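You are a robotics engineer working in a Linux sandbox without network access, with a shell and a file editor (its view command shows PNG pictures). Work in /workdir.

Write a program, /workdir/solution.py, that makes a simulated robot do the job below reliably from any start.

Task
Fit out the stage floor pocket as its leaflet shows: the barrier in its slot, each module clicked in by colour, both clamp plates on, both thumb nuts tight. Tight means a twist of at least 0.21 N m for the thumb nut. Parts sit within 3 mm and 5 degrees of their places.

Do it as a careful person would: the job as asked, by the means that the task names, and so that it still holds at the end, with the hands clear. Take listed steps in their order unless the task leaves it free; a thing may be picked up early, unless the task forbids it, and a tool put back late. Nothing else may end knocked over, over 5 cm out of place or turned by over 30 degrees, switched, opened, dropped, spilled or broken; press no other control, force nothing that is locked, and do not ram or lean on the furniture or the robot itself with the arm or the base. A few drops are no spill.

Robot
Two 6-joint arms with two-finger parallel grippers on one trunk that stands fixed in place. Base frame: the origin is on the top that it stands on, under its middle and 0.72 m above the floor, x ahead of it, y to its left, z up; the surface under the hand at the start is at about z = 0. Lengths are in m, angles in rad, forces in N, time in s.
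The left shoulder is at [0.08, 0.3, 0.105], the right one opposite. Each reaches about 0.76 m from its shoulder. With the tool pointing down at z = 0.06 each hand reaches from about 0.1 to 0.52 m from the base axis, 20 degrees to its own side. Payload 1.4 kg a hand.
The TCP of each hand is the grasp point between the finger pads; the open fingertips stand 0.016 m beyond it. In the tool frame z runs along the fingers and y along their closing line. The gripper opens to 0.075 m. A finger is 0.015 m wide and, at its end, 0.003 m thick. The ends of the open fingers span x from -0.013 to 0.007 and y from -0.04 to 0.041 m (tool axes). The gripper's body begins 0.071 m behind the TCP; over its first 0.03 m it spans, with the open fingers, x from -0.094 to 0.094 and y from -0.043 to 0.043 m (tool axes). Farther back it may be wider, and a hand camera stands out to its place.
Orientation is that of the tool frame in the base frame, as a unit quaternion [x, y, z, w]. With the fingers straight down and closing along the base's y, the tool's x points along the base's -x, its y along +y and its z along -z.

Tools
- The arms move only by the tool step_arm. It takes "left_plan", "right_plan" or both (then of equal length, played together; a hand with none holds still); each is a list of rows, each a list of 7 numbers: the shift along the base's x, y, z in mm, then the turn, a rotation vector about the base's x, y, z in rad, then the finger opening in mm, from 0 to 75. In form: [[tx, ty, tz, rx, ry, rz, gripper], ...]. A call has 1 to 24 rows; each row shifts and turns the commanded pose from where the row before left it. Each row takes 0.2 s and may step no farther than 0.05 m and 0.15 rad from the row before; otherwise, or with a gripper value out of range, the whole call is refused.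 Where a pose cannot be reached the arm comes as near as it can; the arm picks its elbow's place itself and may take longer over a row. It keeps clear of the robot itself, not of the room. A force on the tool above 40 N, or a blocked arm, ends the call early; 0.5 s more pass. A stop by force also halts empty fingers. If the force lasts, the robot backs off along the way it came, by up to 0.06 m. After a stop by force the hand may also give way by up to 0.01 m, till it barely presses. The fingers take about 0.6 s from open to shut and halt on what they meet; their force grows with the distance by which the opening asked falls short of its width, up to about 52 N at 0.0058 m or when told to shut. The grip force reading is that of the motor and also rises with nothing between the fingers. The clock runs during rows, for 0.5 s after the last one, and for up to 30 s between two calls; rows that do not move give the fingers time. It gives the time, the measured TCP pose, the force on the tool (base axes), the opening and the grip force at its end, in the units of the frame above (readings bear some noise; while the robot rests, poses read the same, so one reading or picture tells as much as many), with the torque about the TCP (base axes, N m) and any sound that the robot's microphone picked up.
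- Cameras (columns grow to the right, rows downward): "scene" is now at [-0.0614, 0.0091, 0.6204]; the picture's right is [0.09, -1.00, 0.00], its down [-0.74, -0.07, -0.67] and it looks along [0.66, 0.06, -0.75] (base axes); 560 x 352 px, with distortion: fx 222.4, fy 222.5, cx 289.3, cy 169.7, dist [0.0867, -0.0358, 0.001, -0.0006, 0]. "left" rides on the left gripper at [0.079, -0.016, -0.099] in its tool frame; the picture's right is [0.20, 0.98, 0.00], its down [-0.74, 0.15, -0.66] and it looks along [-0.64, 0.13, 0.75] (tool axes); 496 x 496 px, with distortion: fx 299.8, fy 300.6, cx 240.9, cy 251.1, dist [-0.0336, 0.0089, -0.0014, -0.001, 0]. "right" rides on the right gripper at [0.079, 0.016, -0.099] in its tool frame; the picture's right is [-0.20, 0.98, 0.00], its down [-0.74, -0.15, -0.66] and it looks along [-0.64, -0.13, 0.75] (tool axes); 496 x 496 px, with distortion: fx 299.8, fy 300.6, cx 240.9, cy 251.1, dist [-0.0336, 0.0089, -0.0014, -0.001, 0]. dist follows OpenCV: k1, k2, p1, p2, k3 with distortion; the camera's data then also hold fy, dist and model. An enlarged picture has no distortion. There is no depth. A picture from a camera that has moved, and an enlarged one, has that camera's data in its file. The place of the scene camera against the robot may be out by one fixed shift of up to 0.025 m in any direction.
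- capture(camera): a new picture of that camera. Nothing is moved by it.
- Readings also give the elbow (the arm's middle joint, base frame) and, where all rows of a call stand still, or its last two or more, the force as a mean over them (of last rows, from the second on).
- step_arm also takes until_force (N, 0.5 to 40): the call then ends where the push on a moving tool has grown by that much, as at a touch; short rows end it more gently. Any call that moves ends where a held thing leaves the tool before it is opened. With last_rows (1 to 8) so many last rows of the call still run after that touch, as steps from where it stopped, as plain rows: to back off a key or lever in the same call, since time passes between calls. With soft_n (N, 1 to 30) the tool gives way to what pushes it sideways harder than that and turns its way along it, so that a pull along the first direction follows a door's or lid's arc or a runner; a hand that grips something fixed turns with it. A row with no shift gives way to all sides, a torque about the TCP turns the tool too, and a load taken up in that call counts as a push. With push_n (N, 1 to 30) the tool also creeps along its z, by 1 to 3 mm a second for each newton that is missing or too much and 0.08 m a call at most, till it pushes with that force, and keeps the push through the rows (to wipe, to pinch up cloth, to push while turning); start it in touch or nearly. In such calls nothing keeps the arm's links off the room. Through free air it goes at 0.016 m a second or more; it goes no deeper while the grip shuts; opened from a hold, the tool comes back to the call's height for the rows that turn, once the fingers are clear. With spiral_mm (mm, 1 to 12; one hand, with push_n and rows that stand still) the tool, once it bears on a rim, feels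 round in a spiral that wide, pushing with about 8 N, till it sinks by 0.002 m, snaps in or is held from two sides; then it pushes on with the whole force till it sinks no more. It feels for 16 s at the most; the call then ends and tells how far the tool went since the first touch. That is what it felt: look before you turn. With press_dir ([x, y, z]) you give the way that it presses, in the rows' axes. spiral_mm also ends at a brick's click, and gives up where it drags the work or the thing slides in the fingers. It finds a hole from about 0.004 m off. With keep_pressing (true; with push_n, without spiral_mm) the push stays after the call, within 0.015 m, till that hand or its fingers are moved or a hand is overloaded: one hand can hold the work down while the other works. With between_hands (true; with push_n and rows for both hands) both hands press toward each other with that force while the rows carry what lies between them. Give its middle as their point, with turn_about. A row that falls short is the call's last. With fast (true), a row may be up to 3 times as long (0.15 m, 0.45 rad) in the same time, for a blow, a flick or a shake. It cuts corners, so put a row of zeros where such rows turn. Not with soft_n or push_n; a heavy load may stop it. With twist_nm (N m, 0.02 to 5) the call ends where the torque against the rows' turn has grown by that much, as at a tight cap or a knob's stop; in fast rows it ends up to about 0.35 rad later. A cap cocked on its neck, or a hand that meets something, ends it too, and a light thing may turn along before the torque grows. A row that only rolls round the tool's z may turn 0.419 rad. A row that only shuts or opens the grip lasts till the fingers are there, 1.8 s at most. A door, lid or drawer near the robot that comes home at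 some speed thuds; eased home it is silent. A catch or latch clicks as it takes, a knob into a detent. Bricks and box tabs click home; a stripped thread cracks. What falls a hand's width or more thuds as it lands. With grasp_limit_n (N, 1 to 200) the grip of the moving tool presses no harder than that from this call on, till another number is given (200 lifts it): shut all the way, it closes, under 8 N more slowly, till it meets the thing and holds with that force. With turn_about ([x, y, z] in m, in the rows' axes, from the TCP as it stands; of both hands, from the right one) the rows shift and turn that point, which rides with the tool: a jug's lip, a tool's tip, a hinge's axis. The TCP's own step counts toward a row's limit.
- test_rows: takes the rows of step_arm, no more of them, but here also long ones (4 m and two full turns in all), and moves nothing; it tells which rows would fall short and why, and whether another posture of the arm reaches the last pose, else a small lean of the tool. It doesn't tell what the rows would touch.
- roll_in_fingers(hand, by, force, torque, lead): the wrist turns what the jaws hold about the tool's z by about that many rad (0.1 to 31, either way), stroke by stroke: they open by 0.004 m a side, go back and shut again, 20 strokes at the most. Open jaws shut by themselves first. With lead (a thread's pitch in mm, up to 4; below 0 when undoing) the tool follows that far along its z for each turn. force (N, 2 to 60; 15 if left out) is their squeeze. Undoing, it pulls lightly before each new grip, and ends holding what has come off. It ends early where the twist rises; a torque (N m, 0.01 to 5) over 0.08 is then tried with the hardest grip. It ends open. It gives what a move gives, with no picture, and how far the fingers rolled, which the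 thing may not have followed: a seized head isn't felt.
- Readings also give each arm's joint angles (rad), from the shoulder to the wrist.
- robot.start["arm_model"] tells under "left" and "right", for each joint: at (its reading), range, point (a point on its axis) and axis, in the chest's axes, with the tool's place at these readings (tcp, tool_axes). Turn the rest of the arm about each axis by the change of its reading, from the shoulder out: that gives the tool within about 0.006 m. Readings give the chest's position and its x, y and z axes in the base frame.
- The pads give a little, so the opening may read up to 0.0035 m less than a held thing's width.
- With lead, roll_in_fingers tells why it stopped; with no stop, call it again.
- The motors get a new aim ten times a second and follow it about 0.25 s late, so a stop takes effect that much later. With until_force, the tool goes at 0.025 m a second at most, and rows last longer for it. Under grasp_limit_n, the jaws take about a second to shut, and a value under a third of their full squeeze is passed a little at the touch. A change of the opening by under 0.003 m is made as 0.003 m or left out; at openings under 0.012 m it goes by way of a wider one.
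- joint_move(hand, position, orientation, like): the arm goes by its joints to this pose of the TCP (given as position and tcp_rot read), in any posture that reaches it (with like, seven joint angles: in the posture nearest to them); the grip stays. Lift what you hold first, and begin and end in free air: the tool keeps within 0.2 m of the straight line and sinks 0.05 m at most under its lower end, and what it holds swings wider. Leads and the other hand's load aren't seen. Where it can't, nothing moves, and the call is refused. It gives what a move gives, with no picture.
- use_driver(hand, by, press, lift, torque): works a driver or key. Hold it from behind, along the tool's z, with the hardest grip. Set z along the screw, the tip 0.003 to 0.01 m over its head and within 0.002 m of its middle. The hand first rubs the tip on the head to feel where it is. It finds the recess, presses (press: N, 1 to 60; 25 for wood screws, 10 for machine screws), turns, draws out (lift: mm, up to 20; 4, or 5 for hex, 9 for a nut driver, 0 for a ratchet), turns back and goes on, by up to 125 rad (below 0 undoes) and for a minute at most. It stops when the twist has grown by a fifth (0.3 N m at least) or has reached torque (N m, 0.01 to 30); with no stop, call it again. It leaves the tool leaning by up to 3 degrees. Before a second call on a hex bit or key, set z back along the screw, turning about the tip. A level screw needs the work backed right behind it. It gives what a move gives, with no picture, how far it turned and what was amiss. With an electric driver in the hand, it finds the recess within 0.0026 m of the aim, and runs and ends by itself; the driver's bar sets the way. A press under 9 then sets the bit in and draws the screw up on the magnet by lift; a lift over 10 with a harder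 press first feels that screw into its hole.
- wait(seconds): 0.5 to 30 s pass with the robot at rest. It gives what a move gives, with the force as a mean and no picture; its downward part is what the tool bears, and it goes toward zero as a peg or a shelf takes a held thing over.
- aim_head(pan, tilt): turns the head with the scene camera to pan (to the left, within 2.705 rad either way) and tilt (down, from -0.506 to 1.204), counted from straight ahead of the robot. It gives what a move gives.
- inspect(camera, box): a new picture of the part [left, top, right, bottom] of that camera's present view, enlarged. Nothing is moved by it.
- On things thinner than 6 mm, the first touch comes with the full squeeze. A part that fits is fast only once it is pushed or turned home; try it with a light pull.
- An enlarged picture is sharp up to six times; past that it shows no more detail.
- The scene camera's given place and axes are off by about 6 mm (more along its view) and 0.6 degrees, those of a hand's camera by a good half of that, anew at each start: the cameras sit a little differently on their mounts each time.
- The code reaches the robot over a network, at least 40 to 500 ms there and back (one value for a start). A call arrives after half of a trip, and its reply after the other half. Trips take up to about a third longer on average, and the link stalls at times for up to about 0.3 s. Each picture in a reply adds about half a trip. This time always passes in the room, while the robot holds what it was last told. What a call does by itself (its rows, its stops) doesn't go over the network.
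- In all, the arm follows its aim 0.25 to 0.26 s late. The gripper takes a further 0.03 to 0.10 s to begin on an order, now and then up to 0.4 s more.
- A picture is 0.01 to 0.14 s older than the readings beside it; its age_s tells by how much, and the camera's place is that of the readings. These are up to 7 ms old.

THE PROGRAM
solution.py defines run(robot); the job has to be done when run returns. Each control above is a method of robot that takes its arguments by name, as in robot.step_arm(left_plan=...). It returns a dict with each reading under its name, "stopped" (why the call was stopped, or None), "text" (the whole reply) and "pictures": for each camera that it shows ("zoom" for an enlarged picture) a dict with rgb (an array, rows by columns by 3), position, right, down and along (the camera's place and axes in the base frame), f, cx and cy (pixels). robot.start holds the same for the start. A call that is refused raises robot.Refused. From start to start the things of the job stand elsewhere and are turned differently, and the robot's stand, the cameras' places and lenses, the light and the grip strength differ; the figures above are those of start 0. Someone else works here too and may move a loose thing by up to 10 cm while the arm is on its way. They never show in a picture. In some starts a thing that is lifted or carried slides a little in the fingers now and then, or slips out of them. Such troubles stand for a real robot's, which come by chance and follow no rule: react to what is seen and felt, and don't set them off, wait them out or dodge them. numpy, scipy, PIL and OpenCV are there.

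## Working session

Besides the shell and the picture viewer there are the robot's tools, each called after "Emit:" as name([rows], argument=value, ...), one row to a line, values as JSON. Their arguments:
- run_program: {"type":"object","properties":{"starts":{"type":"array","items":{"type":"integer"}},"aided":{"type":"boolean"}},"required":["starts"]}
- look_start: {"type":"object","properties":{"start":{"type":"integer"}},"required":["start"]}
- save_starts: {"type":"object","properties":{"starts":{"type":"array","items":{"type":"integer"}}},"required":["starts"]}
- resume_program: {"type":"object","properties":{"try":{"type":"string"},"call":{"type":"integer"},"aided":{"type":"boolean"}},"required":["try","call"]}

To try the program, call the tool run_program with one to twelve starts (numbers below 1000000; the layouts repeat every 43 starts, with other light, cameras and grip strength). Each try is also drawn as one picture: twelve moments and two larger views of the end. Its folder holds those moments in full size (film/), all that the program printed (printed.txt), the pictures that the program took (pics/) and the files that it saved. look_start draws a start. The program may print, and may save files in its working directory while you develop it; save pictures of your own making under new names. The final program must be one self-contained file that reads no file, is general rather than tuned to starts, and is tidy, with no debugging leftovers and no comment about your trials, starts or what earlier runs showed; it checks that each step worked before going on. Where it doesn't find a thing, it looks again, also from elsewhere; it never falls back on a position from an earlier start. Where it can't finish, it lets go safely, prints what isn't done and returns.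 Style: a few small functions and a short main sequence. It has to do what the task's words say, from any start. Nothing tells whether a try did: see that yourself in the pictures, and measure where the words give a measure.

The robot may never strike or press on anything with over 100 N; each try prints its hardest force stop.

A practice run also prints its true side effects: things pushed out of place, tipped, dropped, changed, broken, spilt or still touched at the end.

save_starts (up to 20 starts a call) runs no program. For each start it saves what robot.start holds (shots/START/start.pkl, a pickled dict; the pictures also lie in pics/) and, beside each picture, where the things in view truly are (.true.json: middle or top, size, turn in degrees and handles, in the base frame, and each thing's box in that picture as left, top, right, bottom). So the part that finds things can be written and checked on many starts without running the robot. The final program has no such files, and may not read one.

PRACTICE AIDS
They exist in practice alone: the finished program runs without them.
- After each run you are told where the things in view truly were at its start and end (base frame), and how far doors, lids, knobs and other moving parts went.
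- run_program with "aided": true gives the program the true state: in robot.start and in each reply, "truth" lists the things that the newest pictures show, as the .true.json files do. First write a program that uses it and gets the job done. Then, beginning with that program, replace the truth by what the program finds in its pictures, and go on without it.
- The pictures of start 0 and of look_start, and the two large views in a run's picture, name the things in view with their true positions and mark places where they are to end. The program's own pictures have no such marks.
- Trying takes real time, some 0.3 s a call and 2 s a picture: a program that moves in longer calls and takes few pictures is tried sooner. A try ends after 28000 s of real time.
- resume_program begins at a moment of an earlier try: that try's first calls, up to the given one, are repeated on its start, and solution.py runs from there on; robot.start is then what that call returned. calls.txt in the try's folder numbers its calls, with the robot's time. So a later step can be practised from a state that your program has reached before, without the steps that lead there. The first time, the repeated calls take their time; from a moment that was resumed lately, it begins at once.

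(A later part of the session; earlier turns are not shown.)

```bash
cd /workdir && wc -l src/*.py dev/*.py && cat build.py
```

```text
   186 src/a_geometry.py
   217 src/b_parts.py
   265 src/c_vision.py
   256 src/d_arm.py
    63 src/e_way.py
   142 src/f_find.py
   221 src/g_cell.py
   152 src/g_plan.py
   143 src/h_hand.py
   212 src/i_fit.py
    58 src/j_main.py
   113 dev/core0.py
    48 dev/data.py
     6 dev/ed.py
    27 dev/fric.py
    85 dev/hooks.py
    37 dev/kin0.py
  1862 dev/lib.py
    39 dev/n1.py
     9 dev/n2.py
    11 dev/pm.py
     5 dev/r.py
    18 dev/rect.py
    44 dev/survey.py
    22 dev/t1.py
    20 dev/t10.py
    13 dev/t11.py
    41 dev/t12.py
    24 dev/t13.py
    26 dev/t14.py
    29 dev/t15.py
    27 dev/t16.py
    31 dev/t17.py
    26 dev/t18.py
    15 dev/t19.py
    17 dev/t2.py
    10 dev/t20.py
     6 dev/t21.py
    32 dev/t22.py
    34 dev/t23.py
    11 dev/t3.py
    18 dev/t4.py
    28 dev/t5.py
    18 dev/t6.py
    50 dev/t7.py
    14 dev/t8.py
    18 dev/t9.py
    55 dev/x1.py
   122 dev/x2.py
    12 dev/x3.py
    18 dev/x4.py
  4956 total
import sys,glob,re
arg=sys.argv[1] if len(sys.argv)>1 else None
text='\n\n'.join(open(f).read().strip('\n')+'\n' for f in sorted(glob.glob('/workdir/src/*.py')))
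if arg=='final':
    text=''.join(l for l in text.splitlines(True) if not l.rstrip().endswith('#dev'))
else:
    text+='\n\n'+open('/workdir/dev/hooks.py').read()
    open('/workdir/dev/lib.py','w').write(text)
    if arg=='lib': sys.exit()
    if arg: text+='\n\n'+open(arg).read()
open('/workdir/solution.py','w').write(text)
```

```bash
cd /workdir && cat src/a_*.py src/b_parts.py
```

```text
"""Fit out the stage floor pocket: barrier, eight modules, two clamp plates, two thumb nuts.

Lengths are in mm. Poses are 4 x 4 matrices in the pocket's frame unless said otherwise: its origin
is on the table under the pocket's middle, x runs along it to the right, y away from the yellow edge.
The head camera maps the parts; the hand cameras guide every grip and every fit.
"""
import collections
import contextlib
import functools
import itertools
import re

import cv2
import numpy as np
from numpy.linalg import inv, norm
from scipy.optimize import least_squares
from scipy.spatial import ConvexHull, KDTree
from scipy.spatial.transform import Rotation

# ---------------------------------------------------------------- geometry

X, Y, Z = np.eye(3)
DEG = np.pi / 180


class Trouble(Exception):
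    """A step did not work out."""


class Impasse(Exception):
    """The job cannot go on."""


class Jam(Trouble):
    """A part, still in the hand, did not go in."""


def pose(place=(0, 0, 0), turn=(0, 0, 0)):
    T = np.eye(4)
    T[:3, :3] = cv2.Rodrigues(np.array(turn, float))[0]
    T[:3, 3] = place
    return T


def turn_of(T):
    return Rotation.from_matrix(T[:3, :3]).as_rotvec()


def turn_about(point, turn):
    return pose(point, turn) @ pose(-np.asarray(point, float))


def carry(T, points):
    return np.asarray(points, float) @ T[:3, :3].T + T[:3, 3]


def change(A, B):
    """Shift and turn that take pose A to pose B, in the axes both are given in."""
    return np.r_[B[:3, 3] - A[:3, 3], turn_of(B @ inv(A))]


def moved(T, step):
    return pose(step[:3]) @ turn_about(T[:3, 3], step[3:]) @ T


def raised(T, height):
    return pose(height * Z) @ T


def unit(v):
    return v / (norm(v, axis=-1, keepdims=True) + 1e-12)


def dot(a, b):
    return (a * b).sum(-1)


class Solid:
    """The convex hull of some corners, which may also offer edges for the cameras to match."""

    def __init__(self, corners, edges=None):
        self.corners = np.array(corners, float)
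        self.planes = np.unique(ConvexHull(self.corners).equations.round(5), axis=0)
        self.edges = edges

    def distance(self, points):
        return (points @ self.planes[:, :3].T + self.planes[:, 3]).max(-1)

    def hides(self, eye, points, shrink):
        start = self.planes[:, :3] @ eye + self.planes[:, 3] + shrink
        rate = (points - eye) @ self.planes[:, :3].T + 1e-9
        cut = -start / rate
        return np.where(rate < 0, cut, 0).max(1) < np.where(rate > 0, cut, 1).min(1).clip(max=1)

    def probes(self, step):
        """Points on the edges and diagonals, for testing against other solids."""
        pairs = itertools.combinations(self.corners, 2)
        points = np.vstack([np.linspace(a, b, int(norm(a - b) / step) + 2) for a, b in pairs])
        points = points[self.distance(points) > -0.1]
        return points[np.unique((points / (step / 2)).round(), axis=0, return_index=True)[1]]


def line(a, b, step=3.0):
    """Edge samples from a to b, as rows of a point and a direction."""
    a, b = np.array(a, float), np.array(b, float)
    count = max(int(norm(b - a) / step), 1)
    share = (np.arange(count) + 0.5) / count
    return np.c_[a + share[:, None] * (b - a), np.tile(unit(b - a), (count, 1))]


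def chain(points, step=3.0):
    return np.vstack([line(a, b, step) for a, b in zip(points, points[1:])])


def circle(x, y, z, radius, count=24):
    angle = np.linspace(0, 2 * np.pi, count + 1)
    return np.c_[x + radius * np.cos(angle), y + radius * np.sin(angle), np.full(count + 1, z)]


def ring(x, y, z, radius, count=24):
    return chain(circle(x, y, z, radius / np.cos(np.pi / count), count), 99)


def oblong(x, y, z, width, depth):
    signs = (-1, -1), (1, -1), (1, 1), (-1, 1), (-1, -1)
    return np.array([(x + a * width / 2, y + b * depth / 2, z) for a, b in signs])


def box(low, high, rounding=None, step=3.0):
    """A box; given the rounding of its edges, these are matched in pictures."""
    middle, half = np.add(high, low) / 2, np.subtract(high, low) / 2

    def edges(eye):
        found = []
        for along, first, second in (X, Y, Z), (Y, Z, X), (Z, X, Y):
            for a, b in itertools.product((first, -first), (second, -second)):
                spine = middle + (a + b) * (half - rounding)
                fronts = [(eye - spine) @ face > 0 for face in (a, b)]
                if any(fronts):
                    out = unit(a + b if all(fronts) else np.cross(along, eye - spine))
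                    at = spine + rounding * out * np.sign(out @ (a + b))
                    found.append(line(at - along * (half - rounding), at + along * (half - rounding), step))
        return np.vstack(found) if found else np.zeros((0, 6))

    signs = np.array(list(itertools.product((-1, 1), repeat=3)))
    cuts = 0.6 * rounding * (1 - np.eye(3)) if rounding else [0]
    return Solid(np.vstack([middle + signs * (half - cut) for cut in cuts]), None if rounding is None else edges)


def rod(x, y, low, high, radius, matched=False):
    """An upright cylinder; if matched, its flanks and its upper rim are matched in pictures."""
    def edges(eye):
        toward = np.r_[eye[:2] - (x, y), 0]
        near = min(radius / (norm(toward) + 1e-9), 1)
        sides = [radius * (near * unit(toward) + s * np.sqrt(1 - near ** 2) * np.cross(Z, unit(toward)))
                 for s in (-1, 1)]
        flanks = [line(side + (x, y, low), side + (x, y, high), 2) for side in sides]
        return np.vstack(flanks + [ring(x, y, high, radius)])

    corners = [circle(x, y, z, radius, 12)[1:] for z in (low, high)]
    return Solid(np.vstack(corners), edges if matched else None)


class Shape:
    """Solids with their drawn lines, the flat patches that lack their colour, and sides that are blank."""

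    def __init__(self, solids, marks=(), patches=(), blanks=()):
        self.solids, self.marks, self.patches, self.blanks = solids, list(marks), patches, blanks
        self.corners = np.vstack([solid.corners for solid in solids])
        self.middle = (self.corners.min(0) + self.corners.max(0)) / 2
        self.radius = norm(self.corners - self.middle, axis=1).max()
        self.area = ConvexHull(self.corners).area / 4

    def hides(self, eye, points, shrink=0.6):
        return np.any([solid.hides(eye, points, shrink) for solid in self.solids], axis=0)

    def edges(self, eye):
        found = np.vstack(self.marks + [solid.edges(eye) for solid in self.solids if solid.edges])
        return found[~self.hides(eye, found[:, :3])]

    def distance(self, points):
        return np.min([solid.distance(points) for solid in self.solids], axis=0)

    def probes(self):
        return np.vstack([solid.probes(max(9, self.radius / 14)) for solid in self.solids])
# ---------------------------------------------------------------- the parts and the robot's shape

FLOOR, DECK, SHOULDER, STUD_TOP, ROW = 24, 43.5, 60, 86, 46
COLUMNS = -98, -42, 42, 98
LABELS = {ROW: ("orange", "white", "white", "orange"), -ROW: ("red", "blue", "yellow", "green")}


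def star(z, angles=range(0, 361, 6)):
    """The outline of a thumb nut's six lobes."""
    angle = np.array(angles) * DEG
    radius = 13.8 + 1.7 * np.cos(6 * angle)
    return np.c_[radius * np.cos(angle), radius * np.sin(angle), np.full(len(angle), z)]


STUDS = Shape([rod(0, y, *size) for y in LABELS for size in ((DECK, SHOULDER, 8), (SHOULDER, STUD_TOP, 4))])
POCKET = Shape(
    [box((-135, -80, 3), (135, 80, DECK), 0, 5)] + STUDS.solids,
    [chain(oblong(0, 0, DECK, 201.6, 5.6), 5), line((-135, -70, DECK), (135, -70, DECK), 5)]
    + [chain(oblong(x, y, DECK, 35.6, 35.6), 4) for x in COLUMNS for y in LABELS]
    + [chain(oblong(x, y, DECK, 32, 12), 4) for x in COLUMNS for y in (-20, 20)])
WALLS = Shape(
    [box((-135, -80, 0), (135, 80, FLOOR))]
    + [box((-135, s * y, 0), (135, s * end, DECK)) for s in (-1, 1) for y, end in ((3, 28), (64, 80))]
    + [box((x - half, s * 28, 0), (x + half, s * 64, DECK))
       for s in (-1, 1) for x, half in ((-125, 10), (-70, 10), (0, 24), (70, 10), (125, 10))])
MODULE = Shape(
    [box((-17, -17, 1.8), (17, 17, 35.8), 1.7, 2.5), box((-15.5, -15.5, 0), (15.5, 15.5, 1.8)),
     rod(0, 0, 35.8, 44.2, 14, True), rod(0, 0, 44.2, 46, 12.2)],
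    [chain(oblong(0, 0, 0, 31, 31)), ring(0, 0, 46, 10.5)],
    [(oblong(0, 0, 0, 31, 31), -Z), (circle(0, 0, 46, 10.5), Z)],
    [pose(turn=k * np.pi / 2 * Z) @ pose((17, 0, 19), np.pi / 2 * Y) for k in range(4)])
WHITE_MODULE = Shape(MODULE.solids, MODULE.marks[:1], MODULE.patches[:1], MODULE.blanks)
BARRIER = Shape([box((-100, -2, 0), (100, 2, 42), 0)])
PLATE = Shape([box((-125, -24, 0), (125, 24, 7), 0, 4)],
              [ring(x, 0, 7, 15) for x in COLUMNS] + [ring(0, 0, 7, 4.75, 12)],
              [(circle(x, 0, 7, 14), Z) for x in COLUMNS])
NUT = Shape(
    [Solid(np.vstack([star(z, np.add((-30, -6, 6, 30), lobe + end)) for z in (6.5, 18) for end in (0, 180)]))
     for lobe in (0, 60, 120)] + [rod(0, 0, 0, 6.5, 8.5)],
    [chain(star(18), 99), chain(star(6.5), 99), ring(0, 0, 18, 5.2, 16), ring(0, 0, 0, 5.2, 16), ring(0, 0, 0, 8.5)],
    [(circle(0, 0, 18, 5.2), Z), (circle(0, 0, 0, 5.2), -Z)])
BLOCK = Shape([box((-60, -20, -6), (60, 20, 14))])
BATTENS = Shape([box((x - 8, -30, -16), (x + 8, 30, 0)) for x in (-72, 72)])
LEAFLET = Shape([Solid([(x, y, z) for x in (-210, 210) for y, z in ((0, 0), (140, 265), (193, 0))])])

# A finger in the tool's axes, y counted outward from the jaw: its outline, and slices through it.
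FINGER_OUTLINE = ((-49.8, 3.2, -32), (-27.6, 1.4, -8), (-7.3, 1, 16), (4.7, 1, 16), (4.7, 3.8, 16),
                  (5.1, 8.5, -12), (5.3, 23.3, -48))
FINGER_SLICES = ((16, -8, 7, 4), (-12, -31, 7, 9), (-48, -66, 7, 24), (-71, -90, 7, 32))
PALM = [box((-94, -45, -98), (10, 45, -71)), rod(-44, 0, -200, -98, 34)]
HAND_EXTREMES = [(x, y, z) for x, z, half in ((-94, -71, 45), (-78, -200, 20), (97, -86, 30)) for y in (-half, half)]
POST = Shape([rod(-25, 0, 0, 25, 60), rod(-35, 0, 25, 300, 28)])
ARM_FOOT = Shape([box((-38, -100, 0), (38, 100, 4)), rod(0, 0, 0, 140, 42)])
UPPER_ARM = Shape([rod(0, 0, -30, 300, 42)])
FOREARM = Shape([box((-40, -40, 20), (280, 40, 100))])


@functools.lru_cache(None)
def hand_shape(side, gap):
    """Fingers, palm and camera in the tool's frame."""
    fingers = [Solid([(x, s * (gap / 2 + y), z) for z, back, front, thick in pair
                      for x in (back, front) for y in (0, thick)])
               for s in (-1, 1) for pair in zip(FINGER_SLICES, FINGER_SLICES[1:])]
    camera = box((64, -16 * side - 14, -120), (97, -16 * side + 14, -86))
    return Shape(fingers + PALM + [camera])


class Thing:
    """A shape at a pose."""
    colour = None

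    def __init__(self, shape, at):
        self.shape, self.at = shape, at

    def middle(self):
        return carry(self.at, self.shape.middle)

    def heights(self):
        return carry(self.at, self.shape.corners)[:, 2]


def gap_between(first, second, enough=30):
    """How far two things are apart, up to that much; below zero where they overlap."""
    for a, b in (first, second), (second, first):
        points = carry(inv(b.at) @ a.at, a.shape.probes)
        near = ((points > b.shape.corners.min(0) - enough) & (points < b.shape.corners.max(0) + enough)).all(1)
        if near.any():
            enough = max(min(enough, b.shape.distance(points[near]).min()), -5)
    return enough


def hidden(eye, points, things, shrink=-0.8):
    mask = np.zeros(len(points), bool)
    for thing in things:
        back = inv(thing.at)
        mask |= thing.shape.hides(carry(back, eye), carry(back, points), shrink)
    return mask


class Assembly:
    """Things that are matched to a picture as one."""
    middle = np.zeros(3)

    def __init__(self, things):
        self.things, self.eye, self.found = things, np.zeros(3), None

    def edges(self, eye):
        if norm(eye - self.eye) > 3:
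            self.eye, self.found = eye, np.vstack([self.edges_of(thing, eye) for thing in self.things])
        return self.found

    def edges_of(self, thing, eye):
        edges = thing.shape.edges(carry(inv(thing.at), eye))
        edges = np.c_[carry(thing.at, edges[:, :3]), edges[:, 3:] @ thing.at[:3, :3].T]
        return edges[~hidden(eye, edges[:, :3], [other for other in self.things if other is not thing], 0.3)]


def grip(tips, yaw, pitch, deeper=None):
    """A tool pose, turned and then pitched about its closing line.

    The fingertips reach down to that point, or else pass through it by so much.
    """
    over = 7 * abs(np.sin(pitch * DEG)) if deeper is None else 0
    turned = pose(tips + over * Z, yaw * DEG * Z) @ pose(turn=pitch * DEG * Y)
    return turned @ pose((16 - (deeper or 0)) * Z, np.pi * X)


def either_way(*sizes):
    return sorted({sign * size for size in sizes for sign in (1, -1)})


def tumbles(tips, leans, repeat):
    return [(tip, lean, repeat) for tip in tips for lean in leans]


class Part(Thing):
    """A thing to be fitted.

    rests: how it is laid out, each as (turn about x, turn about y, yaw that repeats it), in degrees.
    falls: how else it may lie on the table. askew: how it may lie on or against other things.
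    sides: which of its axes may point up when it is laid on its side.
    stand: what it is laid out on, and laid_at: how high.
    grips: tool poses in its frame by which it can be fitted. shifts: those by which it can only be moved.
    lift: how far above its seat the fitting begins. turns: in how many ways it goes into its seat.
    relief: how well a hand camera tells its height.
    worth_a_relay: the cost of a direct move above which it is rather laid down and gripped anew.
    """
    stand, laid_at, sides, relief, worth_a_relay = None, 0, [], 1, 18

    def __init__(self, shape, colour):
        super().__init__(shape, None)
        self.colour, self.tip, self.shunned = colour, np.zeros(3), []
        self.seat = self.under = self.source = self.fell = None

    def __str__(self):
        return f"{self.colour} {type(self).__name__.lower()}"

    def width(self, hold):
        return np.ptp(self.shape.corners @ hold[:3, 1])

    def ways(self, fallen):
        """How it may lie on the table, each with its height."""
        laid_out = [(*way, self.laid_at) for way in self.rests]
        return laid_out + [(*way, 0) for way in self.falls] * fallen

    def put(self, at):
        """Note where the part lies, and its stand if it lies on one."""
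        self.at = at
        if self.stand and at is not None and abs(at[2, 3] - self.laid_at) < 1 and at[2, 2] > 0.999:
            self.under = Thing(self.stand, at)

    def lose(self, near):
        self.at, self.fell = None, near

    def lies_squarely(self):
        return np.abs(self.at[2, :3]).max() > 0.9999 and self.heights().min() < self.laid_at + 1


class Barrier(Part):
    rests, falls, stand, laid_at, lift, turns = [(0, 0, 180)], [(90, 0, 180), (0, 0, 180)], BLOCK, 6, 30, 2
    askew, sides, worth_a_relay = tumbles(range(0, 180, 30), either_way(0, 9, 18), 180), [Y, -Y], 1000
    grips = [grip((x, 0, 25), yaw, pitch) for x, yaw in ((45, 0), (-45, 180)) for pitch in (0, 12, -12, 24)]
    shifts = [pose((x, 0, 21), face * np.pi / 2 * X) @ grip((0, 0, -0.8), yaw, pitch)
              for x in either_way(40, 65) for face in (1, -1) for yaw in (0, 180) for pitch in either_way(0, 18, 36)]

    @property
    def relief(self):
        return 1 if self.at is None or abs(self.at[2, 2]) < 0.9 else 0.04


class Module(Part):
    rests, falls, lift, turns = [(0, 0, 90), (90, 0, 360)], [(180, 0, 90)], 28, 4
    askew = tumbles((0, 180), [0], 90) + tumbles(np.arange(22.5, 180, 22.5), (-22, 0, 22, 45), 360)
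    sides = [X, Y, -X, -Y]
    grips = [grip((0, 0, 23), yaw, pitch) for yaw in range(0, 360, 90) for pitch in either_way(0, 9, 18)]
    shifts = ([grip((0, 0, 18), yaw, pitch, 3) for yaw in range(0, 360, 90)
               for pitch in either_way(40, 45, 50, 60, 75, 90, 105, 120, 135, 160)]
              + [pose(23 * Z, yaw * DEG * Z) @ pose(turn=np.pi / 2 * X) @ grip((0, 0, 0), flip, pitch, 4)
                 for yaw in range(0, 360, 90) for flip in (0, 180) for pitch in either_way(0, 15, 30, 45)])


class Plate(Part):
    rests, falls, stand, laid_at, lift, turns = [(0, 0, 180)], [(0, 0, 180)], BATTENS, 16, 36, 2
    askew = tumbles(either_way(0, 20, 40), either_way(0, 9, 18), 180)
    grips = [grip((0, 0, z), yaw, pitch) for z in (-3, 1.2) for yaw in (0, 180) for pitch in either_way(0, 12, 24)]
    shifts = [grip((x, 0, z), yaw, pitch) for x in either_way(0, 20, 45, 70) for z in (-3, 1.2) for yaw in (0, 180)
              for pitch in either_way(0, 18, 30, 38)]


class Nut(Part):
    rests, falls, lift, turns = [(0, 0, 60)], [(90, 0, 360), (180, 0, 60)], 30, 12
    askew = tumbles((0, 180), [0], 60) + tumbles(np.arange(22.5, 180, 22.5), (0, 25), 360)
    sides = [Y, -Y]
    grips = [grip((0, 0, 6), yaw, pitch) for yaw in range(0, 360, 60) for pitch in either_way(0, 10, 20)]
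    shifts = ([grip((0, 0, 3), yaw, pitch) for yaw in range(0, 360, 30) for pitch in either_way(30, 38)]
              + [grip((0, 0, 11), yaw, pitch, 1) for yaw in range(0, 360, 60)
                 for pitch in either_way(45, 60, 90, 120, 135, 165)])
```

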